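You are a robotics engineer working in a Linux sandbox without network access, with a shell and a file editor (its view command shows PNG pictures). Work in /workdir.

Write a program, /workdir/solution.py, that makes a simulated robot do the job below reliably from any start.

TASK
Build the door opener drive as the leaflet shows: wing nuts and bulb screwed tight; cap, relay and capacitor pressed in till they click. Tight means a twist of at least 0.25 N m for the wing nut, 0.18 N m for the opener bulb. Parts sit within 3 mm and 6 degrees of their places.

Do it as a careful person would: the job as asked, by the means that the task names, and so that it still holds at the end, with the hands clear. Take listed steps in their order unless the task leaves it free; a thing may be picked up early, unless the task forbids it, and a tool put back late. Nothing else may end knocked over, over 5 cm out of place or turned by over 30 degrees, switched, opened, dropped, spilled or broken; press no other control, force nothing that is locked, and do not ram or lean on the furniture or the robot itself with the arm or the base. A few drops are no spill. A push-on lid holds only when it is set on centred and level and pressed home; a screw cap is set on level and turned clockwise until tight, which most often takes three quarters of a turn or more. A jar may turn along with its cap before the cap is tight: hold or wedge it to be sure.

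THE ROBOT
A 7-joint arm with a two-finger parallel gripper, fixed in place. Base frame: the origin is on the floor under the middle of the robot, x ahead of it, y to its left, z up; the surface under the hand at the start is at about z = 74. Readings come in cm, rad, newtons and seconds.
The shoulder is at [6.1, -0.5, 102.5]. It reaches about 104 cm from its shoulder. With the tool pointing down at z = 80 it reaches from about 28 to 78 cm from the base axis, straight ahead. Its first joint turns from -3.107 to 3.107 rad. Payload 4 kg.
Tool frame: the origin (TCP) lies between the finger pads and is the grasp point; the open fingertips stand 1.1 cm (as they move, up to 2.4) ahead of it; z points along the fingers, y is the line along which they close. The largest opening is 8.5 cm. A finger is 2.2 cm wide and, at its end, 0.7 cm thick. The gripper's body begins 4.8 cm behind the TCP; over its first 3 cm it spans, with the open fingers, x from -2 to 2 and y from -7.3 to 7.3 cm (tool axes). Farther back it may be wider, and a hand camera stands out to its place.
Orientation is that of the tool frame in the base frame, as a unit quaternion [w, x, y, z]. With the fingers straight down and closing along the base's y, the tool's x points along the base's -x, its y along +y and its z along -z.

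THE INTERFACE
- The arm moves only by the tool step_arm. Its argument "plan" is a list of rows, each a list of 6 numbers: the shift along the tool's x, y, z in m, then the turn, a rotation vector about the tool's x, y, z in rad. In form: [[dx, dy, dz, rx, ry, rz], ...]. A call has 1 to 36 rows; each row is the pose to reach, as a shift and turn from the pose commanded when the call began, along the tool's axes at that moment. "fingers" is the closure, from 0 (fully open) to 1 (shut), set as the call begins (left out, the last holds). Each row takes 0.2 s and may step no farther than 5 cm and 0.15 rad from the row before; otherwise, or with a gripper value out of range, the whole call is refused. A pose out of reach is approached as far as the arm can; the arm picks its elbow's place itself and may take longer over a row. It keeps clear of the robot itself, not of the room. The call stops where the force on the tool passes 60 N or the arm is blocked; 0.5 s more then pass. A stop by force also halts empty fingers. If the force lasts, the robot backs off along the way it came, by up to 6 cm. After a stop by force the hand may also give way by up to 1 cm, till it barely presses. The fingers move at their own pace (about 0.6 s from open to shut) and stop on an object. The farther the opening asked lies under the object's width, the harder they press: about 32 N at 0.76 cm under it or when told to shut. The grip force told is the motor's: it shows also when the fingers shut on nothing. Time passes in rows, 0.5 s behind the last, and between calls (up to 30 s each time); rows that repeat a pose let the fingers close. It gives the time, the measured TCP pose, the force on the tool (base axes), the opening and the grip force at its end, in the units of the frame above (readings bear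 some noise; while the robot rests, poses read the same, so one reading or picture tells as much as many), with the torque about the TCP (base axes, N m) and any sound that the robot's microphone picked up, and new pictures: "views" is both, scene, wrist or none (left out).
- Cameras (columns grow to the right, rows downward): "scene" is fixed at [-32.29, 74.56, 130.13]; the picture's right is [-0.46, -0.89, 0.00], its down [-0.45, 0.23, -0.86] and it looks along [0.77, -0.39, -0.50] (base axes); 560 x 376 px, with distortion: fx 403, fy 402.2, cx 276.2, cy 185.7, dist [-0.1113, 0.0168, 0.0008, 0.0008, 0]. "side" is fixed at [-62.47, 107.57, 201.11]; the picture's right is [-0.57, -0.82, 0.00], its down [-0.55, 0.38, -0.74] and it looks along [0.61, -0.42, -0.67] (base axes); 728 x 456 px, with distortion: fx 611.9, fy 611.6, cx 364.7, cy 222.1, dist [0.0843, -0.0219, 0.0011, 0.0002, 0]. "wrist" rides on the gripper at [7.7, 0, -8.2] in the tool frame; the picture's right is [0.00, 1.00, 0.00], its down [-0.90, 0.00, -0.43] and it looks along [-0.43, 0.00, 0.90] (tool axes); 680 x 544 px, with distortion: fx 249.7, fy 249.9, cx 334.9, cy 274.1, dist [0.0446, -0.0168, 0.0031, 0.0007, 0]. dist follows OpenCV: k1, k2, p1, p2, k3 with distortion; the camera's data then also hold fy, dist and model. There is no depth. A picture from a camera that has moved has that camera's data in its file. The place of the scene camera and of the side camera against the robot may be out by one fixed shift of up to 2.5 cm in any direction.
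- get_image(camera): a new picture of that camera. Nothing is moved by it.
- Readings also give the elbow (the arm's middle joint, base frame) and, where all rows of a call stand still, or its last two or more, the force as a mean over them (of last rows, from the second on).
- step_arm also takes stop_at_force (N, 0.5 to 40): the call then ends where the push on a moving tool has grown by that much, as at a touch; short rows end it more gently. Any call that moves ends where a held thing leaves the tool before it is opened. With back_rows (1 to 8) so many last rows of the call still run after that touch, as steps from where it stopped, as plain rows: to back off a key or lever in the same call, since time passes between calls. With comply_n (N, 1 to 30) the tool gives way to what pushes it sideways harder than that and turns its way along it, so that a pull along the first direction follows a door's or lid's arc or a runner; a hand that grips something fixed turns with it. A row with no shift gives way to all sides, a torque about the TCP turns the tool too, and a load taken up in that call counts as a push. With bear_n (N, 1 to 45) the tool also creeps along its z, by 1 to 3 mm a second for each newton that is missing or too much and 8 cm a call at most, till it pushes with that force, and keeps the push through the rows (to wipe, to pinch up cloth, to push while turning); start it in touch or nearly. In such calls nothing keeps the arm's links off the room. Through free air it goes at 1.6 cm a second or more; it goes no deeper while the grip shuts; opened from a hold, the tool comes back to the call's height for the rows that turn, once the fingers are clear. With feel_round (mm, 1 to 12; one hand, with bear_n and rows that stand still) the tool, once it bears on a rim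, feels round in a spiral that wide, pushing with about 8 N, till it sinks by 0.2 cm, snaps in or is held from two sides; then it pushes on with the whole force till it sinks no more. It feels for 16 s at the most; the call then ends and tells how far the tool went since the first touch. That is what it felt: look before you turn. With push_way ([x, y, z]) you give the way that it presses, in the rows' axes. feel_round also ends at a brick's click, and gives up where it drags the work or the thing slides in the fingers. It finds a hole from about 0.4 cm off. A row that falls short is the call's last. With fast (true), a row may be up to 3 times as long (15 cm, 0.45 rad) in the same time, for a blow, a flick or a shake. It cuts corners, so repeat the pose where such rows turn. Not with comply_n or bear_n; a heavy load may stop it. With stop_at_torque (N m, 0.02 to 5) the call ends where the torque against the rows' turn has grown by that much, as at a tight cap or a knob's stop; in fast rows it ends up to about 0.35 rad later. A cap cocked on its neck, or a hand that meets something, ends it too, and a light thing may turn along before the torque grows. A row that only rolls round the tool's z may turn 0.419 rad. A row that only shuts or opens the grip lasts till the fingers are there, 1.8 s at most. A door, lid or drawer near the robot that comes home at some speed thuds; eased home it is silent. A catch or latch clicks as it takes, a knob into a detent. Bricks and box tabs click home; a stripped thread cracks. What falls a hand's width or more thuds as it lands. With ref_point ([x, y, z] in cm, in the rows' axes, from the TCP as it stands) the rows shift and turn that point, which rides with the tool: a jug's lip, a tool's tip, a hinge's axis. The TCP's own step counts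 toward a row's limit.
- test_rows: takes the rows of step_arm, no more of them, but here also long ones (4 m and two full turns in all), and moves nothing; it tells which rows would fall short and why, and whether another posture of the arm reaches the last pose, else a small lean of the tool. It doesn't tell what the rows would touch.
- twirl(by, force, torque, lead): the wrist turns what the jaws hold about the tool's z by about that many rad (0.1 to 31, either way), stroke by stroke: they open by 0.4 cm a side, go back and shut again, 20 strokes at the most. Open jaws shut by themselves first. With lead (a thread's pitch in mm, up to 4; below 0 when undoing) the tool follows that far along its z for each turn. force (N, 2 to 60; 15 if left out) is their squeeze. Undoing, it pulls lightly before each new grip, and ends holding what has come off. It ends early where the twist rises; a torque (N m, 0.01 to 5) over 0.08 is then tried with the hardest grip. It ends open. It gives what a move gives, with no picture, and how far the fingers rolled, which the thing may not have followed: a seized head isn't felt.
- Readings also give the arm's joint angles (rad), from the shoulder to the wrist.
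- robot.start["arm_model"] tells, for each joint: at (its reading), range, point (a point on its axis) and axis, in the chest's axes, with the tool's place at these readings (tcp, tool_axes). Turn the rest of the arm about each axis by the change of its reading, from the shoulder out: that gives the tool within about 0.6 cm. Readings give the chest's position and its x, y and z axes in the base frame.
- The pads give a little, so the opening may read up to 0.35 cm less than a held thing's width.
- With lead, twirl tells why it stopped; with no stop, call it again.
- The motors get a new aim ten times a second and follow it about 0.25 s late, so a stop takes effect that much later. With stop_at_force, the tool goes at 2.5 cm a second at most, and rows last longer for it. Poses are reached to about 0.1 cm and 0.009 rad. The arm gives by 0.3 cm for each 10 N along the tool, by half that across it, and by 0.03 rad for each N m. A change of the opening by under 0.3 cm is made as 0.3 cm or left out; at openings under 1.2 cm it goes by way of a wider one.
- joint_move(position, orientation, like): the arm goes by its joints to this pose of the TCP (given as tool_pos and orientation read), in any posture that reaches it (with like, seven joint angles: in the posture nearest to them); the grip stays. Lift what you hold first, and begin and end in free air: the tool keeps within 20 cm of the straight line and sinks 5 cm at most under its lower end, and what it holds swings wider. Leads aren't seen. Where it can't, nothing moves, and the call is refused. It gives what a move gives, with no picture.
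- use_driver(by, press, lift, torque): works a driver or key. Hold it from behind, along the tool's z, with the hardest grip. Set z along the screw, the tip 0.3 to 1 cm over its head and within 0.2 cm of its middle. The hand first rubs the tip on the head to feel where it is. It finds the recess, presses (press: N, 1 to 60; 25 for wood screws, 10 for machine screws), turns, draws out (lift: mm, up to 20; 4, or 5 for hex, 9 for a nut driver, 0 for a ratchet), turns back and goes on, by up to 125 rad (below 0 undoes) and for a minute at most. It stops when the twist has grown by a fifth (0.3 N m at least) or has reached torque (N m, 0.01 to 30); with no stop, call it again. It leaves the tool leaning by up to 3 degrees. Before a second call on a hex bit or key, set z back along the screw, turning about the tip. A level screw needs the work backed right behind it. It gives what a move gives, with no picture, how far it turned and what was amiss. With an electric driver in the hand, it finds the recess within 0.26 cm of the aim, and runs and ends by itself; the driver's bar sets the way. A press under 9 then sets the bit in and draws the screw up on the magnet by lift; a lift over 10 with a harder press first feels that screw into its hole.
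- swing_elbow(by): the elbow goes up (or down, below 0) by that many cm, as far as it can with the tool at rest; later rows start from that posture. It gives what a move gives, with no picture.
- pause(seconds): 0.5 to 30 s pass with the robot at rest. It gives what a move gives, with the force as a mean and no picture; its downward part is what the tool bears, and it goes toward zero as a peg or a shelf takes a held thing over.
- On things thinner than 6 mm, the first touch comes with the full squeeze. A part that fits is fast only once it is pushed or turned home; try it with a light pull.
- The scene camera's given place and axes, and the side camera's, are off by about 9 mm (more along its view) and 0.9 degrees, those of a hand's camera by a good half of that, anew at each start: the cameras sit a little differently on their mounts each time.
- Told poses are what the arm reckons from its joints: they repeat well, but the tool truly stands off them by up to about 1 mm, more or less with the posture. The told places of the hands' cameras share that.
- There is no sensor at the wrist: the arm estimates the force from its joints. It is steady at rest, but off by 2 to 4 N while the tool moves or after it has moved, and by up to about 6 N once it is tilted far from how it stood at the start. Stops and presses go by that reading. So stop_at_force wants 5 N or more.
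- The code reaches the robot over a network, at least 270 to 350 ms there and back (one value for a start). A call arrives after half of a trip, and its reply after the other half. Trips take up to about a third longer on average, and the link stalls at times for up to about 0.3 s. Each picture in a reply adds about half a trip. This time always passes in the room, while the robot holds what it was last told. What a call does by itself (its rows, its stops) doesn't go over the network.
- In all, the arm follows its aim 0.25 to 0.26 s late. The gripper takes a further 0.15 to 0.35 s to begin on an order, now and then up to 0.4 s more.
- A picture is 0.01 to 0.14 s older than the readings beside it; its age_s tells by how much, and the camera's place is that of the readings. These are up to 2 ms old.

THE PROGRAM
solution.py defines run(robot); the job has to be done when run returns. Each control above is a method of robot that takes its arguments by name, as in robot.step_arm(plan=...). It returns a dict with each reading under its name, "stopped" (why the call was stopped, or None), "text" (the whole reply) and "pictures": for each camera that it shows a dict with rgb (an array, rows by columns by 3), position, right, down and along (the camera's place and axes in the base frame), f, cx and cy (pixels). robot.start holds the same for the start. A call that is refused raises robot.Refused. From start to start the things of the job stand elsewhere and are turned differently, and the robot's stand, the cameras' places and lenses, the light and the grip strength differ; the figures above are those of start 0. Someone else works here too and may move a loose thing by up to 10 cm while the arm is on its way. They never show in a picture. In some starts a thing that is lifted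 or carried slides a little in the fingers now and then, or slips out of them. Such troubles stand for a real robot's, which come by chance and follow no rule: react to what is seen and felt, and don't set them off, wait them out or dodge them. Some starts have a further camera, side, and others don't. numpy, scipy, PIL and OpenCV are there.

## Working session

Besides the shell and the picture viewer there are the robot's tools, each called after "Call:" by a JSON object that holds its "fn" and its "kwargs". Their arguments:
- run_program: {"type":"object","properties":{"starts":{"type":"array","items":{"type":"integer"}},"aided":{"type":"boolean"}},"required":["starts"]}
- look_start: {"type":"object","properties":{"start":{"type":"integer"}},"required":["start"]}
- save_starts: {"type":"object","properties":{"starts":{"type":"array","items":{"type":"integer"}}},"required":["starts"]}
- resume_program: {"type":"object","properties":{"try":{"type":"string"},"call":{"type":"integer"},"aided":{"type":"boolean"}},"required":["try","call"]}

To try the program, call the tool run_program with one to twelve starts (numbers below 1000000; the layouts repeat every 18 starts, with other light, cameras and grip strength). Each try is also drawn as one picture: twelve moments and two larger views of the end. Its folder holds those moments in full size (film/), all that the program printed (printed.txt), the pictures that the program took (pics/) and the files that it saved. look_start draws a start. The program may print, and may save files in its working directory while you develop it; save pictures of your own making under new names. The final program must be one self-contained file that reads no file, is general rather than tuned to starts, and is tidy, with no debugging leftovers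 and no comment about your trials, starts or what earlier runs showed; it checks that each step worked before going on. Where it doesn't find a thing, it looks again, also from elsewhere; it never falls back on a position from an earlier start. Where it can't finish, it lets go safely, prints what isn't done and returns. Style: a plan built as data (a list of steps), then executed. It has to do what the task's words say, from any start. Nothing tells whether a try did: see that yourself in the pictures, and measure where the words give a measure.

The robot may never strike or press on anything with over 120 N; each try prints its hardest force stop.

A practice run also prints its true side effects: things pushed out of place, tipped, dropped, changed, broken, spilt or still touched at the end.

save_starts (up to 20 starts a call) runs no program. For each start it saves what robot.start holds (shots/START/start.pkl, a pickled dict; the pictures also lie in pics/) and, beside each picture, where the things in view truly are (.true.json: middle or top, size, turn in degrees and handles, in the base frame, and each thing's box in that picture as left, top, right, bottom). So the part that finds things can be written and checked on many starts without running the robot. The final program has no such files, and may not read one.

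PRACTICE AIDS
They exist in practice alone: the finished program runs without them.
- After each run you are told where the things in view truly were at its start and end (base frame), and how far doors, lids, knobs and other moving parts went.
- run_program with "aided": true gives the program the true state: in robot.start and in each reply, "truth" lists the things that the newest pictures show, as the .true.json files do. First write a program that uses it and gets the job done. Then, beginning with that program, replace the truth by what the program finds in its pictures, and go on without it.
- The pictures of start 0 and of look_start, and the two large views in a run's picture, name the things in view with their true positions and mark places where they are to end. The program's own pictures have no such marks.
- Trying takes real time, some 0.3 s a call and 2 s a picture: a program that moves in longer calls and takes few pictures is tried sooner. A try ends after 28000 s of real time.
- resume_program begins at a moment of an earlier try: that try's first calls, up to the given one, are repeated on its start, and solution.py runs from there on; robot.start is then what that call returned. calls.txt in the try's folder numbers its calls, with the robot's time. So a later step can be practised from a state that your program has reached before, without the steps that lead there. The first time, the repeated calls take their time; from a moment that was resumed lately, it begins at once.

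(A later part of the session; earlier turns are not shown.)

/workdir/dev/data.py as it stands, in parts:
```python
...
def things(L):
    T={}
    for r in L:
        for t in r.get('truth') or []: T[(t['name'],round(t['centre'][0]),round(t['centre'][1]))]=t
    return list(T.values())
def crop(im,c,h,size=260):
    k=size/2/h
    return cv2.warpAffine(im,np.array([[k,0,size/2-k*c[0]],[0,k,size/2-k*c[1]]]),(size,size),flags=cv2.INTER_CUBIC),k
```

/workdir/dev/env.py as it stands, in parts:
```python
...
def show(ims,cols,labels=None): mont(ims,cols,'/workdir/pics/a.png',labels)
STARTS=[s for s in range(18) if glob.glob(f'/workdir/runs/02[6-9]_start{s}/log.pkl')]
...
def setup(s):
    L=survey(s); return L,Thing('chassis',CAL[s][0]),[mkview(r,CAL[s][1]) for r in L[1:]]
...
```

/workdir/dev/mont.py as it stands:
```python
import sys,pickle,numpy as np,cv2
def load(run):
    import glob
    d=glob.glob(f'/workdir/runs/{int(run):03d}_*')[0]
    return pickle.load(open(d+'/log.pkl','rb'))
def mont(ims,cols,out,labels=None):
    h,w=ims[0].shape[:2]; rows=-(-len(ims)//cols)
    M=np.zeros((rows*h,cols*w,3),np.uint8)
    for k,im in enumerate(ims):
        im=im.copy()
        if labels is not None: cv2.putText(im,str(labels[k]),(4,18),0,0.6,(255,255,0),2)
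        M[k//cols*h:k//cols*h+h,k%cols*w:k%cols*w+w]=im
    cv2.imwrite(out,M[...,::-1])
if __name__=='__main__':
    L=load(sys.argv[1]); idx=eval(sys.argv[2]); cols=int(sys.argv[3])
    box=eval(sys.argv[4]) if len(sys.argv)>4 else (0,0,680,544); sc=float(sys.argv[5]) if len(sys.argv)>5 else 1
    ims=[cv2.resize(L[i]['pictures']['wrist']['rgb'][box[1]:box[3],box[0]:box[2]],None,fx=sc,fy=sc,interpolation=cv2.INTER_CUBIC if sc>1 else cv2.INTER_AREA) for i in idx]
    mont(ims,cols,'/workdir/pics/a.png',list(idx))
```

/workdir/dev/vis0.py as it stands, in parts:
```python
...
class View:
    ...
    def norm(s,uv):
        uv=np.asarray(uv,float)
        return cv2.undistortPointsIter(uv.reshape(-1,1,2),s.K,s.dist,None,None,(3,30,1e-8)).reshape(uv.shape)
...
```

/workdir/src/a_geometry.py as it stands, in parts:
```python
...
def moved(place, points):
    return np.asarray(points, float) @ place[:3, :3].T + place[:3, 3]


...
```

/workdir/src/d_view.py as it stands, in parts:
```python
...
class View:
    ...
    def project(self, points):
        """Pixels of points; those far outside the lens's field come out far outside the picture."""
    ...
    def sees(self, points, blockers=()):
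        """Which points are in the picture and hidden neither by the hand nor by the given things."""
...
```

```bash
cd /workdir; cat src/c_shape.py
```

```text
# ------------------------------------------------------------------------------------------ shapes

# How much brighter than the table the uncoloured materials look when they face up.
TONES = {"white": 1.2, "steel": 0.7, "grey": 0.5, "black": -0.6, "hole": -0.61}


@dataclass
class Loft:
    """A skin over a stack of rings, with one material for each band between two rings."""
    rings: np.ndarray
    materials: list
    crisp: bool = True  # whether its edges are exact enough to be looked for in pictures

    def at(self, place):
        return replace(self, rings=moved(place, self.rings))


def lathe(materials, profile, sides=24, crisp=True):
    """A turned body. The profile lists (radius, height); a radius may be given for each side."""
    angles = circle(sides)
    rings = [np.column_stack([radius * np.cos(angles), radius * np.sin(angles), np.full(sides, z)])
             for radius, z in profile]
    names = materials.split()
    return Loft(np.array(rings), names * (len(rings) - 1) if len(names) == 1 else names, crisp)


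def hexagon(across, sides=24):
    """Radii that make a lathe's ring a hexagon with a flat toward y."""
    return across / 2 / np.cos(wrap(circle(sides) - pi / 2, pi / 3))


def prism(material, outline, low, high, crisp=True):
    """An upright prism over a counter-clockwise outline."""
    outline = np.array(outline, float)
    middle = np.tile(outline.mean(axis=0), (len(outline), 1))
    rings = [np.column_stack([ring, np.full(len(ring), z)])
             for ring, z in ((middle, low), (outline, low), (outline, high), (middle, high))]
    return Loft(np.array(rings), [material] * 3, crisp)


def block(material, x, y, z, crisp=True):
    """A box over the given ranges of x, y and z."""
    return prism(material, [(x[0], y[0]), (x[1], y[0]), (x[1], y[1]), (x[0], y[1])], *z, crisp)


def rounded(length, width, radius, steps=4):
    """The outline of a rectangle with round corners."""
    return [(sx * (length / 2 - radius) + radius * cos(angle), sy * (width / 2 - radius) + radius * sin(angle))
            for quarter, (sx, sy) in enumerate(((1, 1), (-1, 1), (-1, -1), (1, -1)))
            for angle in (quarter + np.linspace(0, 1, steps)) * pi / 2]


def wall(material, outline_at, profile):
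    """A wall round a floor plan; the profile lists (inset, height)."""
    rings = [[(x, y, z) for x, y in outline_at(inset)] for inset, z in profile]
    return Loft(np.array(rings), [material] * (len(rings) - 1))


def patch(materials, outline, x, y, z):
    """A label or a hole's mouth on a top face; the materials are the face's and the patch's."""
    rings = [[(x + size * u, y + size * v, z + 0.01) for u, v in outline] for size in (1.02, 1, 0)]
    return Loft(np.array(rings), materials.split())


def disc(radius):
    return [(radius * cos(angle), radius * sin(angle)) for angle in circle(20)]


class Shape:
    """A thing's surface, sampled into points on its faces and on its edges."""

    def __init__(self, *lofts, spacing=0.35):
        faces, edges, triangles = [], [], []
        for loft in lofts:
            rings, names = loft.rings, np.array(loft.materials)
            after = np.roll(rings, -1, axis=1)
            quads = np.stack([rings[:-1], after[:-1], after[1:], rings[1:]], axis=2)
            normals = unit(np.cross(quads[:, :, 2] - quads[:, :, 0], quads[:, :, 3] - quads[:, :, 1]))
            triangles += [quads[:, :, picks].reshape(-1, 3, 3) for picks in ([0, 1, 2], [0, 2, 3])]
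            for band, side in np.ndindex(quads.shape[:2]):
                points, area = self.spread(quads[band, side], spacing)
                faces += [(point, normals[band, side], share, names[band]) for point, share in zip(points, area)]
            if loft.crisp:
                edges += self.edges_of(rings, normals, names, spacing)
        self.points, self.normals, self.areas, self.materials = map(np.array, zip(*faces))
        self.edges = [np.array(column) for column in zip(*edges)]
        if edges:
            self.edges[3] = np.vectorize(TONES.get, otypes=[float])(self.edges[3], np.nan)
        triangles = np.vstack(triangles)
        self.triangles = triangles[norm(np.cross(*(triangles[:, 1:] - triangles[:, :1]).swapaxes(0, 1)), axis=1) > 1e-9]
        self.vertices = np.unique(self.triangles.reshape(-1, 3).round(3), axis=0)
        self.middle = (self.vertices.min(axis=0) + self.vertices.max(axis=0)) / 2
        self.radius = norm(self.vertices - self.middle, axis=1).max()
        cloud = np.vstack([self.vertices, *self.edges[:1], self.points])
        self.cloud = cloud[np.unique((cloud / spacing).round(), axis=0, return_index=True)[1]]

    @staticmethod
    def spread(quad, spacing):
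        """Points spread evenly over a face, and the area that each stands for."""
        a, b, c, d = quad
        counts = [int(max(norm(p), norm(q)) / spacing / 1.3) + 1 for p, q in ((b - a, c - d), (d - a, c - b))]
        u, v = (grid.reshape(-1, 1) for grid in np.meshgrid(*((np.arange(n) + 0.5) / n for n in counts)))
        area = norm(np.cross((b - a) * (1 - v) + (c - d) * v, (d - a) * (1 - u) + (c - b) * u), axis=1)
        return (a + (b - a) * u) * (1 - v) + (d + (c - d) * u) * v, area / len(u)

    @staticmethod
    def edges_of(rings, normals, names, spacing):
        """Points on edges: place, run, the normals and materials to the left and right, and if it is a crease."""
        found = []
        for band, side in np.ndindex(normals.shape[:2]):
            neighbours = [(rings[band + 1, side], (band, side - 1), (band, side))]
            if band:
                neighbours.append((rings[band, (side + 1) % rings.shape[1]], (band, side), (band - 1, side)))
            for end, left, right in neighbours:
                run, flatness = end - rings[band, side], normals[left] @ normals[right]
                border = names[left[0]] != names[right[0]]
                if norm(run) > 0.03 and (border or flatness < 0.9999):
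                    count = int(norm(run) / spacing) + 1
                    found += [(end - run * (k + 0.5) / count, run / count, (normals[left], normals[right]),
                               (names[left[0]], names[right[0]]), border or flatness < 0.7) for k in range(count)]
        return found

    def hides(self, eye, points):
        """Which points lie behind this shape as seen from the eye (all in the shape's frame)."""
        rays, centre = points - eye, self.middle - eye
        hidden = norm(np.cross(unit(rays), centre), axis=1) < self.radius
        if hidden.any():
            a, b, c = (self.triangles - eye).swapaxes(0, 1)
            sides = np.stack([np.cross(b, c), np.cross(c, a), np.cross(a, b)])
            volume = (sides[0] * a).sum(axis=1)
            facing = volume < -1e-9
            near = rays[hidden].astype(np.float32)
            u, v, w = (sides[:, facing] / volume[facing, None]).astype(np.float32) @ near.T
            hidden[hidden] = ((u > 0) & (v > 0) & (w > 0) & (u + v + w > 1 + 0.08 / norm(near, axis=1))).any(axis=0)
        return hidden


BOSS, STUDS = (-1.5, -1.8), ((-7.3, -1.8), (4.3, -1.8))
LAMP_SOCKET, CAPACITOR_CLIP, RELAY_SOCKET, GUIDES = (11.8, 4.5), (11.4, -5.2), (-12.2, -5.8), (0.0, 7.0)
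ALONG_X = about_y(pi / 2)
WING = prism("steel", [(0.67, 0.4), (1.16, 0.4), (1.87, 1.17), (1.83, 1.93), (1.2, 1.93), (0.67, 1.03)],
             -0.19, 0.19).at(about_x(pi / 2))
TEETH = [(radius * cos(tooth + side), radius * sin(tooth + side)) for tooth in circle(9)
         for radius, side in ((1.42, -0.24), (2.05, -0.03), (2.05, 0.03), (1.42, 0.24))]

SHAPES = {
    "chassis": Shape(
        wall("grey", lambda inset: rounded(33.0 - 2 * inset, 19.0 - 2 * inset, 0.83 - inset),
             [(0, 0), (0, 1.54), (0.28, 1.54), (0.28, 0.4)]),
        lathe("grey", [(1.67, 0.4), (1.67, 1.95), (1.03, 1.95), (1.03, 0.4)]).at(shift(*BOSS)),
        lathe("white white hole", [(1.9, 0.4), (1.9, 3.3), (1.33, 3.3), (1.33, 0.4)]).at(shift(*LAMP_SOCKET)),
        lathe("black", [(2.04, 0.4), (2.04, 2.4), (0, 2.4)]).at(shift(*CAPACITOR_CLIP)),
        block("black", (-1.72, 1.72), (-1.72, 1.72), (0.4, 1.6)).at(shift(*RELAY_SOCKET)),
        *(lathe("steel", [(0.64, 0.4), (0.64, 7.8), (0.37, 7.8), (0.37, 9.3), (0, 9.3)], 12).at(shift(*stud))
          for stud in STUDS),
        *(block("black", (x - 0.47, x + 0.47), (6.42, 7.58), (0.4, 4.1)) for x in (-4.5, 4.5)),
        *(patch("grey white", rounded(3.03, 0.96, 0, 1), x, y, 0.4) for x, y in ((11.8, 1.7), (11.4, -2.2), (-12.2, -3.1))),
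        patch("black white", rounded(2.03, 4.63, 0, 1), -12.37, 2.25, 7.1),
        block("grey", (2.44, 2.98), (1.35, 3.3), (0.4, 4.85)),
        block("black", (-14.0, -10.8), (-0.9, 5.4), (0.4, 7.1), crisp=False),
        lathe("hole", [(0, -16.0), (2.45, -16.0), (2.45, -8.8), (0, -8.8)], 12, False).at(shift(0, 2.25, 4.0) @ ALONG_X),
        lathe("hole", [(0.4, -8.8), (0.4, -4.3), (0.95, -4.3), (0.95, 1.3), (0.4, 1.3), (0.4, 2.4)], 8,
              False).at(shift(0, 2.25, 4.0) @ ALONG_X), spacing=0.6),
    "jig": Shape(block("wood", (-5.05, 9.45), (-2.2, 2.2), (0, 0.6)), block("wood", (-9.45, -5.05), (-2.2, 2.2), (0, 2.5)),
                 patch("wood hole", disc(1.35), -7.25, 0, 2.5),
                 *(block("wood", (x - 0.5, x + 0.5), (-0.6, 0.6), (0.6, 3.6)) for x in (-1.05, 7.95)), spacing=0.55),
    "stand": Shape(block("wood", (-2.5, 2.5), (-2.5, 2.5), (0, 4.5)), patch("wood hole", disc(0.75), 0, 0, 4.5),
                   spacing=0.55),
    "leaflet": Shape(block("paper", (-21, 21), (0, 31.6), (-0.1, 0)).at(about_x(radians(57))), spacing=1.5),
    "bearing": Shape(lathe("bronze bronze bronze bronze bronze hole", [
        (0.7, 0), (0.98, 0), (0.98, 1.22), (1.37, 1.22), (1.37, 2.05), (0.7, 2.05), (0.7, 0)])),
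    "shaft": Shape(lathe("steel", [(0, 0), (hexagon(1.15, 12), 0), (hexagon(1.15, 12), 10.7),
                                   (0.43, 10.7), (0.43, 11.8), (0, 11.8)], 12)),
    "gear": Shape(lathe("white", [(0.6, 0), (3.1, 0), (3.1, 1.95), (1.2, 1.95)], crisp=False),
                  lathe("white white hole", [(1.28, 1.95), (1.28, 3.13), (hexagon(1.16), 3.13), (hexagon(1.16), 0)]),
                  spacing=0.4),
    "spacer": Shape(lathe("black black black hole", [(0.7, 0), (1.1, 0), (1.1, 1.14), (0.7, 1.14), (0.7, 0)])),
    "bridge": Shape(prism("steel", rounded(14.54, 3.56, 0.78), 0, 0.72),
                    *(patch("steel hole", disc(radius), x, 0, 0.72) for radius, x in ((1.04, 0), (0.45, -5.8), (0.45, 5.8))),
                    spacing=0.5),
    "nut": Shape(lathe("steel steel steel hole", [(0.42, 0), (0.85, 0), (0.89, 0.87), (0.42, 0.87), (0.42, 0)], 16),
                 WING, WING.at(about_z(pi)), spacing=0.28),
    "sprocket": Shape(prism("black", TEETH, 0, 0.45),
                      lathe("black black hole", [(1.19, 0.45), (1.19, 1.57), (hexagon(1.18), 1.57), (hexagon(1.18), 0.45)])),
    "cap": Shape(lathe("red", [(0, 0), (0.88, 0), (0.88, 1.38), (0.72, 1.55), (0, 1.55)]), spacing=0.3),
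    "board": Shape(block("green", (-4.5, 4.5), (-0.08, 0.08), (0, 6.0)),
                   block("white", (-3.04, 3.04), (-0.75, 0.75), (5.6, 7.0)), spacing=0.45),
    "bulb": Shape(lathe("grey grey grey grey white white white white white white white white", [
        (0, 0), (0.7, 0), (1.25, 0.5), (1.25, 2.3), (1.35, 2.3), (1.5, 3.3), (2.05, 4.9), (2.3, 6.1), (2.16, 6.89),
        (1.76, 7.58), (1.15, 8.09), (0.6, 8.32), (0, 8.4)]), spacing=0.45),
    "capacitor": Shape(lathe("steel steel yellow steel black", [
        (0, 0), (1.7, 0), (1.7, 2.7), (1.7, 4.9), (1.7, 5.6), (0, 5.6)]), spacing=0.4),
    "relay": Shape(block("blue", (-1.38, 1.38), (-1.38, 1.38), (0, 2.95))),
}
```

```bash
cd /workdir; cat src/d_view.py src/f_arm.py
```

```text
# ---------------------------------------------------------------------------------------- pictures

@dataclass(eq=False)
class Thing:
    """A shape somewhere in the room."""
    kind: str
    place: np.ndarray = None

    @property
    def shape(self):
        return SHAPES[self.kind]

    @property
    def middle(self):
        return moved(self.place, self.shape.middle)


def hand_outline(opening):
    """The hand as its own camera sees it."""
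    key = f"hand {opening:.1f}"
    if key not in SHAPES:
        half, tip = opening / 2, fingertip(opening)
        links = [[(-1.6, low, -9.0), (1.6, high, tip - 4.2)] for low, high in ((half, 9.0), (-9.0, -half))]
        boxes = [*hand_boxes(opening)[:6], *np.array(links), np.array([(-3.5, -6, -9.0), (3.5, 6, -6.0)])]
        SHAPES[key] = Shape(*(block("black", *box.T, crisp=False) for box in boxes), spacing=9)
    return key


class View:
    """One picture, with its camera's pose and what has been worked out from it."""

    def __init__(self, picture, mount=np.eye(4), hand=None):
        self.told = frame(picture["position"], picture["along"], picture["down"])
        self.camera = self.told @ mount
        self.focal = np.array([picture["f"], picture.get("fy", picture["f"])])
        self.centre = np.array([picture["cx"], picture["cy"]])
        self.bend = np.array(picture.get("dist", np.zeros(5)), float)
        self.image = cv2.GaussianBlur(np.asarray(picture["rgb"], np.float32), (0, 0), 0.7)
        self.hand = hand
        self.table_colour = None
        self.maps = {}

    @property
    def eye(self):
        return self.camera[:3, 3]

    def project(self, points):
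        """Pixels of points; those far outside the lens's field come out far outside the picture."""
        x, y, z = np.moveaxis((points - self.eye) @ self.camera[:3, :3], -1, 0)
        z = np.maximum(z, 0.45 * np.hypot(x, y) + 1e-6)
        x, y = x / z, y / z
        k1, k2, p1, p2 = self.bend[:4]
        square = x * x + y * y
        scale = 1 + k1 * square + k2 * square ** 2
        return self.centre + self.focal * np.stack([x * scale + 2 * p1 * x * y + p2 * (square + 2 * x * x),
                                                    y * scale + 2 * p2 * x * y + p1 * (square + 2 * y * y)], -1)

    def sees(self, points, blockers=()):
        """Which points are in the picture and hidden neither by the hand nor by the given things."""
        pixels = self.project(points)
        seen = ((pixels > 4) & (pixels < np.array(self.image.shape[1::-1]) - 5)).all(axis=1)
        for thing in (*([self.hand] if self.hand else []), *blockers):
            if seen.any():
                back = inv(thing.place)
                seen[seen] = ~thing.shape.hides(moved(back, self.eye), moved(back, points[seen]))
        return seen

    @staticmethod
    def sample(image, pixels):
        flat = pixels.reshape(-1, pixels.shape[-2], 2).astype(np.float32)
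        values = cv2.remap(image, flat, None, cv2.INTER_LINEAR, borderMode=cv2.BORDER_REPLICATE)
        return values.reshape(pixels.shape[:-1] + image.shape[2:])

    def outline(self, thing, blockers=()):
        """The thing's visible edge points; for each its length and normal in the picture, and whether
        the picture should get brighter (1) or darker (-1) along that normal."""
        points, runs, normals, tones, crease = thing.shape.edges
        facing = np.einsum("nsk,nk->ns", normals, moved(inv(thing.place), self.eye) - points) > 0
        self.drawn = drawn = np.flatnonzero(facing.any(axis=1) & (crease | ~facing.all(axis=1)))
        self.drawn = drawn = drawn[self.sees(moved(thing.place, points[drawn]), (thing, *blockers))]
        spots = moved(thing.place, points[drawn])
        run = self.project(moved(thing.place, points[drawn] + runs[drawn])) - self.project(spots)
        lit = tones[drawn] + 0.7 * (np.maximum(normals[drawn] @ thing.place[2, :3], 0) - 1)
        rise = np.diff(np.where(facing[drawn], lit, np.where(tones[drawn] == TONES["hole"], -0.6, 0)))[:, 0]
        return spots, norm(run, axis=1), unit(run)[:, ::-1] * (-1, 1), (rise > 0.45) * 1 - (rise < -0.45)

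    def surface(self, thing, blockers=()):
        """The thing's visible face points, their areas in pixels and their materials."""
        shape = thing.shape
        sight = moved(inv(thing.place), self.eye) - shape.points
        areas = shape.areas * (shape.normals * sight).sum(axis=1) * self.focal.prod() / norm(sight, axis=1) ** 3
        shown = np.flatnonzero(areas > 0)
        shown = shown[self.sees(moved(thing.place, shape.points[shown]), (thing, *blockers))]
        return moved(thing.place, shape.points[shown]), areas[shown], shape.materials[shown]

    def edge_offsets(self, pixels, normals, signs, reach):
        """How far along its normal the nearest strong edge lies from each pixel, and how strong it is."""
        steps = np.arange(-round(2 * reach) - 2, round(2 * reach) + 3) / 2
        along = pixels[:, None] + normals[:, None] * steps[:, None]
        aside = normals[:, None, ::-1] * (-1, 1)
        profile = sum(self.sample(self.image, along + aside * k) for k in (-1, 0, 1)) / 3
        change = profile[:, 2:] - profile[:, :-2]
        slope = norm(change, axis=2) * (change.sum(axis=2) * signs[:, None] >= 0)
        left, middle, right = slope[:, :-2], slope[:, 1:-1], slope[:, 2:]
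        peaks = np.where((middle >= left) & (middle > right), middle, 0)
        best = (np.sqrt(peaks) * np.exp(-0.8 * (steps[2:-2] / reach) ** 2)).argmax(axis=1)
        left, middle, right, strength = (values[np.arange(len(best)), best] for values in (left, middle, right, peaks))
        return steps[2:-2][best] + 0.25 * (left - right) / np.minimum(left - 2 * middle + right, -1e-6), strength

    def pull(self, points, normals):
        """How each point's pixel moves along its normal per cm that the point moves."""
        base = self.project(points)
        return np.column_stack([((self.project(points + 0.01 * axis) - base) * normals).sum(axis=1) / 0.01
                                for axis in np.eye(3)])


def edge_equations(view, thing, blockers, reach):
    """Per visible edge point: its place, its pull, the offset of the pictured edge, and a weight."""
    points, lengths, normals, signs = view.outline(thing, blockers)
    if not len(points):
        return points, points, lengths, lengths
    offsets, strength = view.edge_offsets(view.project(points), normals, signs, reach)
    weights = np.minimum(lengths / 5, 1) * strength ** 2 / (strength ** 2 + 8 ** 2)
    return points, view.pull(points, normals), offsets, weights


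def twist_columns(axes, points, pulls):
    """How the offsets change with a small shift and turn along and about the given axes."""
    pulls = pulls @ axes[:3, :3]
    return np.hstack([pulls, np.cross(moved(inv(axes), points), pulls)])


def robust_step(columns, offsets, weights, spread, so_far, reach):
    """The change that best explains the offsets, heedless of outliers, given each unknown's spread."""
    scaled = columns * spread
    prior = np.divide(so_far, spread, out=np.zeros(len(spread)), where=spread > 0)
    step = np.zeros(len(spread))
    for scale in (reach, reach / 2, reach / 3, reach / 4):
        trust = weights / (1 + ((offsets - scaled @ step) / max(scale, 0.4)) ** 2) / max(scale, 0.6) ** 2
        step = np.linalg.solve(scaled.T * trust @ scaled + np.eye(len(step)), scaled.T * trust @ offsets - prior)
    return step * spread


def refine(thing, views, spread, axes=None, blockers=(), reaches=(4, 3, 2, 1.5)):
    """The thing moved so that its edges lie on the pictured ones.

    The spread tells how far it may be expected to shift along and turn about the axes, which are
    the base frame's, through the thing's middle, unless others are given.
    """
    axes = shift(*thing.middle) if axes is None else axes
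    start, total = thing.place, np.zeros(6)
    for reach in reaches:
        points, pulls, offsets, weights = map(np.concatenate, zip(
            *(edge_equations(view, thing, blockers, reach) for view in views)))
        total += robust_step(twist_columns(axes, points, pulls), offsets, weights, np.array(spread, float), total, reach)
        thing = replace(thing, place=axes @ pose(total[:3], total[3:]) @ inv(axes) @ start)
    return thing


def calibrate(chassis, views, reaches=(12, 9, 6, 4, 3, 2, 1.5, 1.5, 1.5)):
    """Fits the chassis's pose and the wrist camera's seat on its mount together; returns both."""
    spread = np.array([3, 3, 0.3, 0.003, 0.003, 0.1, 0.5, 0.5, 0.7, 0.012, 0.012, 0.012])
    start, total = chassis.place, np.zeros(12)
    for reach in reaches:
        rows = []
        for view in views:
            points, pulls, offsets, weights = edge_equations(view, chassis, (), reach)
            rows.append((np.hstack([twist_columns(start, points, pulls), -twist_columns(view.camera, points, pulls)]),
                         offsets, weights))
        total += robust_step(*map(np.concatenate, zip(*rows)), spread, total, reach)
        chassis, mount = replace(chassis, place=start @ pose(total[:3], total[3:6])), pose(total[6:9], total[9:])
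        for view in views:
            view.camera = view.told @ mount
    return chassis, mount


# ------------------------------------------------------------------------------------------ moving

class Arm:
    """Sends moves and keeps the latest reading. Moves are reckoned from the measured pose."""

    def __init__(self, robot):
        self.robot = robot
        self.note(robot.start)

    def note(self, reading):
        w, x, y, z = reading["orientation"]
        self.reading = reading
        self.tool = pose(reading["tool_pos"], Rotation.from_quat([x, y, z, w]).as_rotvec())
        self.joints = np.array(reading["joint angles"])
        self.opening = min(reading["width"], FULL_OPENING)
        self.stopped = reading.get("stopped")

    def rows(self, poses, **options):
        """Follows the poses; returns True if a stop ended the move."""
        for first in range(0, len(poses), 36):
            start = poses[first - 1] if first else self.tool
            steps = [inv(start) @ place for place in poses[first:first + 36]]
            plan = [[*map(float, step[:3, 3] / 100), *map(float, turn_of(step))] for step in steps]
            self.note(self.robot.step_arm(plan=plan, **options))
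            if self.stopped:
                return True
        return False

    def line(self, goal, step=3.0, turn=0.1, **options):
        """Goes straight to a pose, in rows of at most the given length and turn."""
        change = inv(self.tool) @ goal
        offset, spin = change[:3, 3], turn_of(change)
        count = int(max(norm(offset) / step, norm(spin) / turn)) + 1
        return self.rows([self.tool @ pose(offset * k / count, spin * k / count)
                          for k in range(1, count + 1)], **options)

    def jaws(self, opening):
        self.rows([self.tool], fingers=float(np.clip(1 - opening / FULL_OPENING, 0, 1)))

    def swing(self, joints, splits=3):
        """Goes along the straight line in joint space, in shorter hops where a long one is refused."""
        goal = tool_poses(joints)[0]
        x, y, z, w = Rotation.from_matrix(goal[:3, :3]).as_quat().tolist()
        try:
            self.note(self.robot.joint_move(position=goal[:3, 3].tolist(), orientation=[w, x, y, z],
                                            like=joints.tolist()))
        except self.robot.Refused as refusal:
            if splits:
                self.swing((self.joints + joints) / 2, splits - 1)
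                self.swing(joints, splits - 1)
            elif distance(self.tool, goal) < 12 and norm(turn_of(inv(self.tool) @ goal)) < 0.8:
                self.line(goal)
            else:
                raise Setback("the arm cannot get there") from refusal
        if self.stopped:
            raise Setback(f"the arm was stopped on its way: {self.stopped}")
```

```bash
cd /workdir; cat dev/env.py dev/data.py dev/rec.py dev/collect.py
```

```text
import sys,glob,time,pickle
sys.path.insert(0,'/workdir/dev')
from data import *
from mont import mont,load
for f in sorted(glob.glob('/workdir/src/*.py')): exec(compile(open(f).read(),f,'exec'))
np.set_printoptions(precision=3,suppress=True,linewidth=170)
def tool_of(r):
    w,x,y,z=r['orientation']; return pose(r['tool_pos'],Rotation.from_quat([x,y,z,w]).as_rotvec())
def mkview(r,mount=np.eye(4)):
    v=View(r['pictures']['wrist'],mount,Thing(hand_outline(round(min(r['width'],8.5),1)),tool_of(r))); v.rgb=r['pictures']['wrist']['rgb']; v.reading=r
    return v
def draw(v,things,size=300,margin=1.3,blockers=(),focus=None,dots=True):
    things=things if isinstance(things,(list,tuple)) else [things]
    f=things[0]; uv=v.project(moved(f.place,f.shape.vertices) if focus is None else focus); c=(uv.max(0)+uv.min(0))/2; h=(uv.max(0)-uv.min(0)).max()/2*margin+3
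    im,k=crop(np.clip(v.image,0,255).astype(np.uint8) if not hasattr(v,'rgb') else v.rgb,c,h,size)
    im=np.clip(255*(im/255.)**0.75,0,255).astype(np.uint8)
    for t in things if dots else []:
        for q in (v.project(v.outline(t,blockers)[0])-c)*k+size/2: cv2.circle(im,tuple(np.round(q*16).astype(int).tolist()),20,(0,255,0) if t.kind!='board' else (255,0,255),-1,cv2.LINE_AA,4)
    return im
def show(ims,cols,labels=None): mont(ims,cols,'/workdir/pics/a.png',labels)
STARTS=[s for s in range(18) if glob.glob(f'/workdir/runs/02[6-9]_start{s}/log.pkl')]
def true_chassis(s):
    T=things(survey(s)); c=[t for t in T if 'chassis' in t['name']]
    if c: return pose((*c[0]['centre'][:2],74),(0,0,radians(c[0]['yaw'])))
SIFT=pickle.load(open('/workdir/dev/sift.pkl','rb'))
def ref_mount(s): return pose(SIFT[s][:3],SIFT[s][3:6])
def ortho(V,T,x,y,z,res=0.02,weight=None):
    X,Y=np.meshgrid(np.arange(x[0],x[1],res),np.arange(y[1],y[0],-res)); P=moved(T,np.dstack([X,Y,0*X+z]))
    return [View.sample(v.rgb.astype(np.float32),v.project(P)) for v in V]
def grid(im,x,y,res=0.02,step=1):
    im=np.clip(im,0,255).astype(np.uint8).copy()
    for a in np.arange(np.ceil(x[0]/step)*step,x[1],step):
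        u=int(round((a-x[0])/res)); im[::4,min(u,im.shape[1]-1)]=(0,255,0); cv2.putText(im,f'{a:g}',(u+2,im.shape[0]-4),0,0.4,(0,255,255),1)
    for a in np.arange(np.ceil(y[0]/step)*step,y[1],step):
        u=int(round((y[1]-a)/res)); im[min(u,im.shape[0]-1),::4]=(0,255,0); cv2.putText(im,f'{a:g}',(2,u-2),0,0.4,(0,255,255),1)
    return im
def fit_params(kind,build,p0,cases,spread=(1,1,0.02,0.002,0.002,0.2),reaches=(3,2.5,2,1.5,1.5),prior=0.3,blockers=None):
    """cases: list of [thing, views]; p0: dict. fits shape params and each case's pose"""
    names=list(p0); p=np.array([p0[n] for n in names],float); pi0=p.copy(); spread=np.array(spread,float)
    mk=lambda p:build(type('P',(),dict(zip(names,p))))
    for reach in reaches:
        S=SHAPES[kind]=mk(p); J=[]
        for i in range(len(p)):
            for h in (1e-5,-1e-5):
                q=p.copy(); q[i]+=h; e=mk(q).edges[0]
                if e.shape==S.edges[0].shape and abs(e-S.edges[0]).max()<1e-2: break
            J.append((e-S.edges[0])/h)
        J=np.array(J); H=np.eye(len(p))/prior**2; g=-(p-pi0)/prior**2; res=[]
        for case in cases:
            bl=case[2] if len(case)>2 else ()
            case[0]=refine(case[0],case[1],spread,reaches=(reach,),blockers=bl); t=case[0]; A=[];B=[];O=[];W=[]
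            for v in case[1]:
                pts,pulls,o,w=edge_equations(v,t,bl,reach)
                if not len(pts): continue
                A.append(np.einsum('pnk,nk->np',J[:,v.drawn],pulls@t.place[:3,:3])); B.append(twist_columns(shift(*t.middle),pts,pulls)*spread); O.append(o); W.append(w/(1+(o/(reach/2))**2)/0.36)
            A,B,O,W=map(np.concatenate,(A,B,O,W)); res.append(np.average(abs(O),weights=W))
            Hb=np.linalg.inv(B.T*W@B+np.eye(6)); AB=A.T*W@B
            H+=A.T*W@A-AB@Hb@AB.T; g+=A.T*W@O-AB@Hb@(B.T*W@O)
        p=p+np.linalg.solve(H,g)
    SHAPES[kind]=mk(p); print(kind,'res',np.mean(res).round(3),', '.join(f'{n}={x:.2f}' for n,x in zip(names,p)))
    return dict(zip(names,p))
CAL=pickle.load(open('/workdir/dev/cal.pkl','rb'))
def setup(s):
    L=survey(s); return L,Thing('chassis',CAL[s][0]),[mkview(r,CAL[s][1]) for r in L[1:]]
KIND={'flanged bearing':'bearing','drive shaft':'shaft','nylon gear':'gear','shaft spacer':'spacer','bearing bridge':'bridge','chain sprocket':'sprocket','control board':'board','wing nut':'nut','shaft cap':'cap','motor capacitor':'capacitor','motor relay':'relay','opener bulb':'bulb'}
def upright_cases(kind,starts,n=3,extra=True):
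    out=[]
    for s in starts:
        L,ch,V=setup(s)
        if s==5 and extra: V=V+[mkview(r,CAL[5][1]) for r in load(4)[17:]]
        for t in things(L):
            if KIND.get(t['name'])==kind:
                th=Thing(kind,pose((*t['centre'][:2],ch.place[2,3]+{'shaft':0.5,'bridge':0.9}.get(kind,0)),(0,0,radians(t['yaw']))))
                W=[v for v in V if v.sees(moved(th.place,th.shape.vertices[::5])).all()]; W.sort(key=lambda v:norm(v.eye-th.middle))
                out.append([th,W[:n]])
    return out
import pickle,glob,numpy as np,cv2
def survey(s):
    f=sorted(glob.glob(f'/workdir/runs/02[6-9]_start{s}/log.pkl'))
    return pickle.load(open(f[-1],'rb'))
def things(L):
    T={}
    for r in L:
        for t in r.get('truth') or []: T[(t['name'],round(t['centre'][0]),round(t['centre'][1]))]=t
    return list(T.values())
def crop(im,c,h,size=260):
    k=size/2/h
    return cv2.warpAffine(im,np.array([[k,0,size/2-k*c[0]],[0,k,size/2-k*c[1]]]),(size,size),flags=cv2.INTER_CUBIC),k
import pickle,time
class Rec:
    """wraps the robot: keeps every reading that has a picture"""
    def __init__(s,robot):
        s.r=robot; s.start=robot.start; s.Refused=robot.Refused; s.log=[robot.start]; s.n=0; s.t=0
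    def __getattr__(s,name):
        f=getattr(s.r,name)
        def call(**kw):
            t=time.time()
            try: out=f(**kw)
            except s.Refused as e:
                print('      REFUSED',name,str(e)[:160]); raise
            s.t+=time.time()-t; s.n+=1
            if out.get('pictures'): s.log.append(out)
            return out
        return call
    def dump(s): pickle.dump(s.log,open('log.pkl','wb'))
for f in ('src/a_geometry','src/b_hand','src/f_arm','dev/rec'): exec(open(f'/workdir/{f}.py').read())
CH={0:(44.5,37.5),1:(55,-27),2:(48.1,-26.9),3:(48.1,34),4:(41,41),5:(48.1,34),6:(41,41),7:(41,41),8:(41,34),9:(37.5,41),10:(41,41),11:(44.5,37.5),12:(41,34),13:(34,41),14:(48.1,34),15:(37.5,44),16:(37.5,37.5),17:(41,41)}
def run(robot):
    import os
    s=int(os.getcwd().split('start')[-1])%18
    robot=Rec(robot); a=Arm(robot)
    C=pose((*CH[s],74),(0,0,radians(-135 if s in (1,2) else -45))); yaw=yaw_of(C)
    p=robot.start['pictures']['wrist']; cam=frame(p['position'],p['along'],p['down']); M=inv(a.tool)@cam
    def look(target,eye,sides):
        target,eye=moved(C,target),moved(C,eye)
        for k in range(20):
            opts=[]
            for side in sides:
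                T=frame(eye,target-eye,-heading(yaw+radians(side)))@about_x(-0.35)@inv(M)
                if norm(wrist_of(T))<70.5:
                    for q in postures(T): opts.append((strain(q)[0]+0.15*abs(q-a.joints).sum(),q))
            if opts: break
            eye[:2]-=2*unit((eye-SHOULDER)[:2])
        q=min(opts,key=lambda o:o[0])[1]
        P=tool_poses(a.joints+(q-a.joints)*np.linspace(0,1,20)[:,None])
        a.swing(q); a.rows([a.tool],views='wrist')
        if 0: print(len(robot.log)-1,k,a.reading['clock'],'minz',P[:,2,3].min().round(1),a.tool[:3,3],q.round(2),(a.joints-q).round(2),(a.tool[:3,3]-tool_poses(q)[0][:3,3]).round(2))
    look((0,-3,0),(0,-3,40),(-90,90))
    look((30,-10,0),(26,-12,36),(-90,90))
    look((34,6,0),(34,4,36),(-90,90))
    look((0,0,0),(10,-2,27),(0,))
    look((0,0,0),(0,3,27),(90,))
    look((0,0,0),(-10,-2,27),(180,))
    look((0,0,0),(0,-14,25),(-90,))
    look((-26,-10,0),(-22,-12,36),(-90,90))
    look((-32,6,0),(-32,4,36),(-90,90))
    T={(t['name'],round(t['centre'][0]),round(t['centre'][1])):t for r in robot.log for t in r['truth']}
    P=sorted([moved(inv(C),t['centre']).tolist() for t in T.values() if not any(k in t['name'] for k in ('chassis','leaflet'))])
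    for i,p in enumerate(P):
        if abs(p[0])>55 or p[1]>22: continue
        up=p[1]>8 or i%2 or norm(moved(C,p)[:2])>72
        try: look((p[0],p[1],1),(p[0]+3*(i%3-1),p[1]-(3 if up else 7),26),(90,) if up else (-90,))
        except Setback as e: print(e)
    robot.dump(); print(robot.n,robot.t)
```

```bash
cd /workdir; cat dev/mont.py; cat > /tmp/a.py <<'E'
exec(open('/workdir/dev/env.py').read())
L,ch,V=setup(0)
show([v.rgb for v in V[:9]],3,list(map(str,range(9))))
for t in things(L): print(t)
E
python3 /tmp/a.py
```

```text
import sys,pickle,numpy as np,cv2
def load(run):
    import glob
    d=glob.glob(f'/workdir/runs/{int(run):03d}_*')[0]
    return pickle.load(open(d+'/log.pkl','rb'))
def mont(ims,cols,out,labels=None):
    h,w=ims[0].shape[:2]; rows=-(-len(ims)//cols)
    M=np.zeros((rows*h,cols*w,3),np.uint8)
    for k,im in enumerate(ims):
        im=im.copy()
        if labels is not None: cv2.putText(im,str(labels[k]),(4,18),0,0.6,(255,255,0),2)
        M[k//cols*h:k//cols*h+h,k%cols*w:k%cols*w+w]=im
    cv2.imwrite(out,M[...,::-1])
if __name__=='__main__':
    L=load(sys.argv[1]); idx=eval(sys.argv[2]); cols=int(sys.argv[3])
    box=eval(sys.argv[4]) if len(sys.argv)>4 else (0,0,680,544); sc=float(sys.argv[5]) if len(sys.argv)>5 else 1
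    ims=[cv2.resize(L[i]['pictures']['wrist']['rgb'][box[1]:box[3],box[0]:box[2]],None,fx=sc,fy=sc,interpolation=cv2.INTER_CUBIC if sc>1 else cv2.INTER_AREA) for i in idx]
    mont(ims,cols,'/workdir/pics/a.png',list(idx))
{'name': 'flanged bearing', 'centre': [27.2, 35.0, 75.0], 'size': [2.8, 2.8, 2.1], 'yaw': 139.0, 'tilt': 0, 'foot_top_z': [74.0, 76.1]}
{'name': 'flanged bearing', 'centre': [30.5, 53.8, 75.0], 'size': [2.8, 2.8, 2.1], 'yaw': -141.0, 'tilt': 0, 'foot_top_z': [74.0, 76.1]}
{'name': 'drive shaft', 'centre': [34.3, 62.6, 80.4], 'size': [1.3, 1.3, 11.9], 'yaw': -45.0, 'tilt': 0, 'foot_top_z': [74.5, 86.4]}
{'name': 'nylon gear', 'centre': [22.2, 48.1, 75.6], 'size': [6.4, 6.2, 3.2], 'yaw': -57.0, 'tilt': 0, 'foot_top_z': [74.0, 77.2]}
{'name': 'shaft spacer', 'centre': [25.9, 56.7, 74.6], 'size': [2.2, 2.2, 1.2], 'yaw': -46.0, 'tilt': 0, 'foot_top_z': [74.0, 75.2]}
{'name': 'bearing bridge', 'centre': [20.8, 66.8, 75.3], 'size': [14.6, 3.6, 0.8], 'yaw': 45.0, 'tilt': 0, 'foot_top_z': [74.9, 75.7]}
{'name': 'chain sprocket', 'centre': [86.0, 23.8, 74.8], 'size': [4.0, 4.0, 1.6], 'yaw': 173.0, 'tilt': 0, 'foot_top_z': [74.0, 75.6]}
{'name': 'control board', 'centre': [76.5, 38.7, 74.8], 'size': [9.0, 1.9, 7.0], 'yaw': 48.0, 'tilt': 95, 'foot_top_z': [73.2, 76.5]}
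{'name': 'wing nut', 'centre': [73.8, 9.5, 75.0], 'size': [3.8, 1.8, 2.0], 'yaw': -16.0, 'tilt': 0, 'foot_top_z': [74.0, 76.0]}
{'name': 'wing nut', 'centre': [62.0, 6.1, 75.0], 'size': [3.8, 1.8, 2.0], 'yaw': -3.0, 'tilt': 0, 'foot_top_z': [74.0, 76.0]}
{'name': 'shaft cap', 'centre': [56.1, 14.5, 74.8], 'size': [1.8, 1.8, 1.6], 'yaw': 127.0, 'tilt': 0, 'foot_top_z': [74.0, 75.6]}
{'name': 'motor capacitor', 'centre': [38.2, 22.2, 75.7], 'size': [3.4, 3.4, 6.2], 'yaw': 173.0, 'tilt': 90, 'foot_top_z': [74.0, 77.4]}
{'name': 'motor relay', 'centre': [52.5, 6.6, 75.5], 'size': [2.8, 2.8, 3.0], 'yaw': 165.0, 'tilt': 0, 'foot_top_z': [74.0, 77.0]}
{'name': 'opener bulb', 'centre': [46.3, 15.0, 75.9], 'size': [4.6, 4.6, 8.4], 'yaw': -107.0, 'tilt': 80, 'foot_top_z': [72.5, 79.3]}
{'name': 'opener chassis', 'centre': [44.5, 37.5, 78.6], 'size': [33.0, 19.0, 9.3], 'yaw': -45.0, 'tilt': 0, 'foot_top_z': [74.0, 83.3]}
{'name': 'leaflet', 'centre': [59.6, 65.1, 87.3], 'size': [42.0, 19.3, 26.5], 'yaw': -61.0, 'tilt': 0, 'foot_top_z': [74.0, 100.5]}
{'name': 'silicone spray can', 'centre': [43.1, 98.3, 84.3], 'size': [6.6, 6.6, 20.7], 'yaw': -44.0, 'tilt': 0, 'foot_top_z': [74.0, 94.7]}
{'name': 'electrical tape roll', 'centre': [113.3, 28.2, 74.9], 'size': [6.1, 6.2, 1.9], 'yaw': -35.0, 'tilt': 0, 'foot_top_z': [74.0, 75.9]}
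```

View /workdir/pics/a.png

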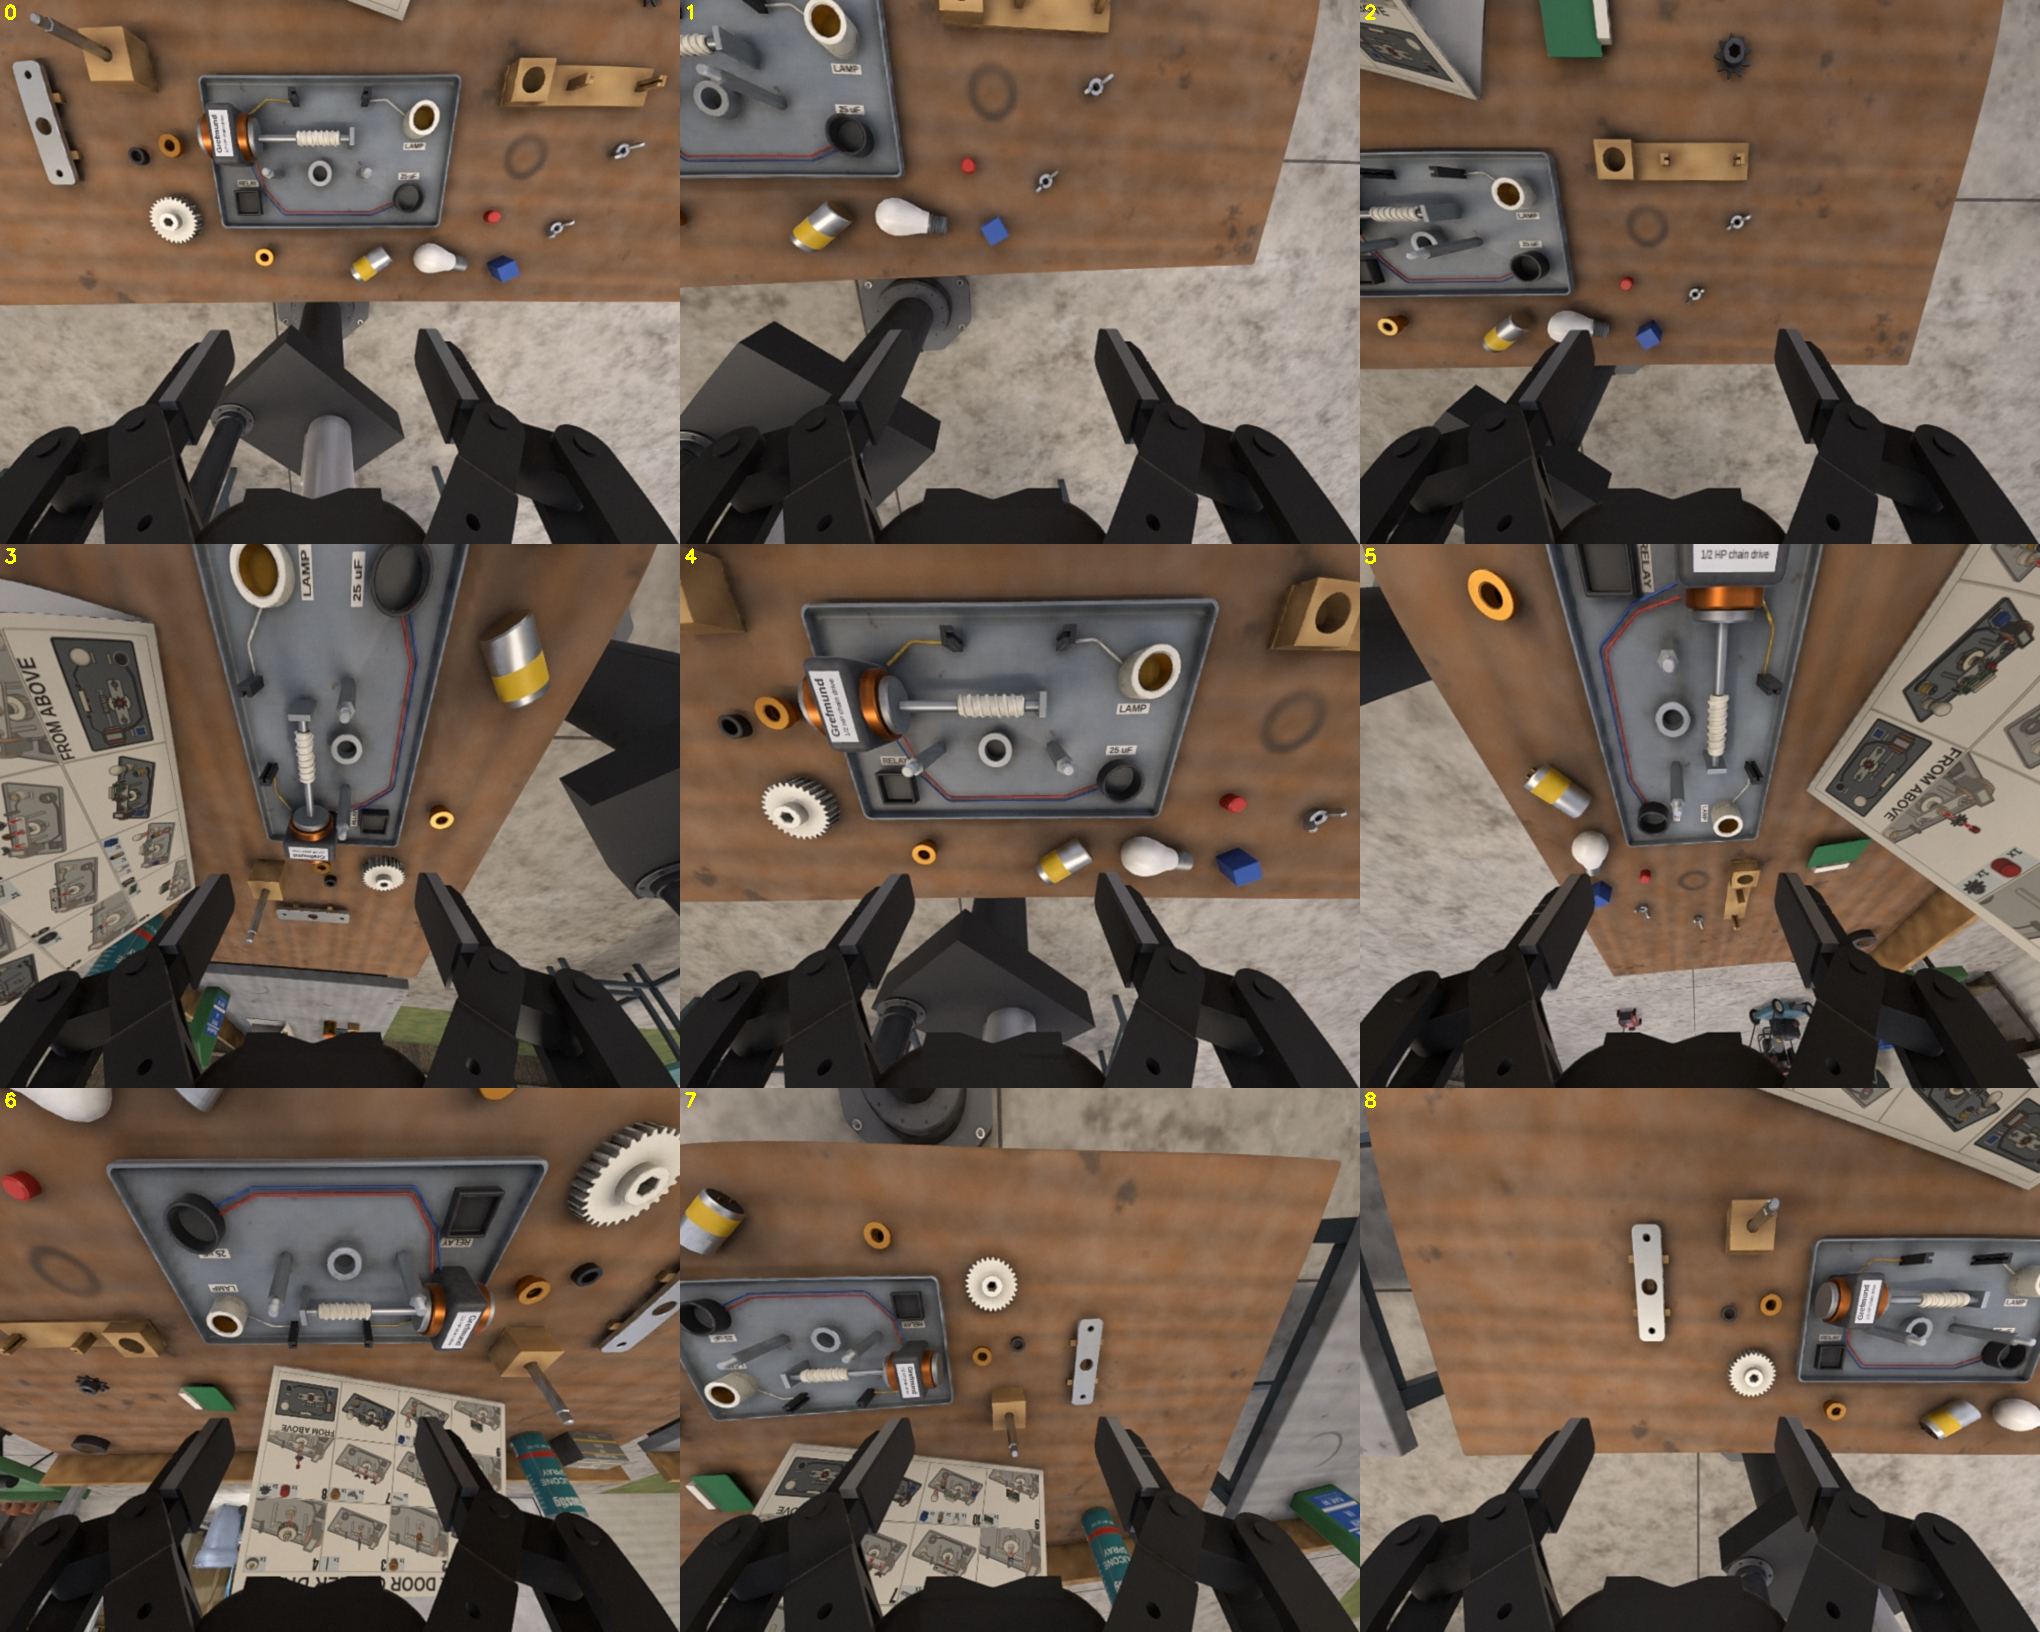

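View /workdir/start0/pics/000_scene.png

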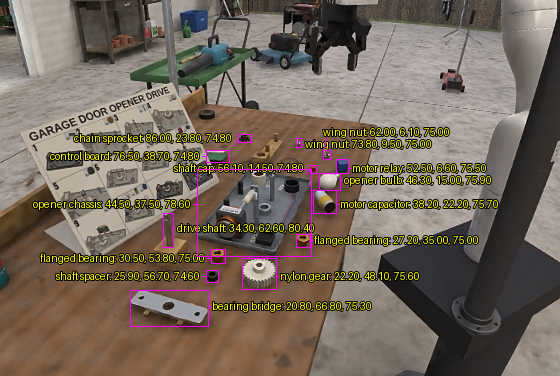

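```bash
cd /workdir; cat > /tmp/a.py <<'E'
exec(open('/workdir/dev/env.py').read())
ims=[];lab=[]
for s in STARTS:
    L,ch,V=setup(s)
    for t in things(L):
        if t['name']=='control board':
            c=np.array(t['centre']); print(s,moved(inv(ch.place),c).round(1),t['yaw'],t['tilt'],t['foot_top_z'], round(norm(c[:2])))
            P=c+4*np.array([[1,0,0],[-1,0,0],[0,1,0],[0,-1,0],[0,0,0]])
            W=[v for v in V if v.sees(P).all()]; W.sort(key=lambda v:norm(v.eye-c))
            for v in (W*2)[:2]:
                im,k=crop(v.rgb,v.project(c),8*250/norm(v.eye-c),240); ims.append(im); lab.append(s)
show(ims,8,lab)
E
python3 /tmp/a.py
```

```text
0 [21.9 23.5  0.8] 48.0 95 [73.2, 76.5] 86
1 [35.1  5.   1.1] -59.0 95 [73.6, 76.5] 65
2 [27.7 11.5  1.8] -143.0 62 [73.2, 78.4] 66
3 [ 50.3 -10.3   0.8] -123.0 95 [73.2, 76.5] 77
4 [39.9 -8.1  0.7] -54.0 95 [73.2, 76.5] 64
5 [34.9  1.   0.9] -6.0 95 [73.2, 76.5] 74
6 [47.7  4.3  0.8] -169.0 95 [73.2, 76.5] 78
7 [24.4 -1.   0.8] 110.0 95 [73.2, 76.5] 62
8 [36.1 -6.3  0.7] -58.0 95 [73.2, 76.5] 62
9 [37.  30.1  0.9] 79.0 95 [73.2, 76.5] 89
10 [40.6  6.8  4.1] 114.0 2 [74.5, 81.6] 77
11 [32.8  1.1  0.7] -60.0 95 [73.2, 76.5] 70
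13 [50.   1.9  0.8] -32.0 95 [73.2, 76.5] 71
14 [33.7 12.6  0.9] -62.0 90 [73.9, 76.0] 83
15 [37.6 13.2  1. ] 31.0 96 [73.1, 77.2] 78
17 [36.2 -1.6  0.7] 45.0 95 [73.2, 76.5] 67
```

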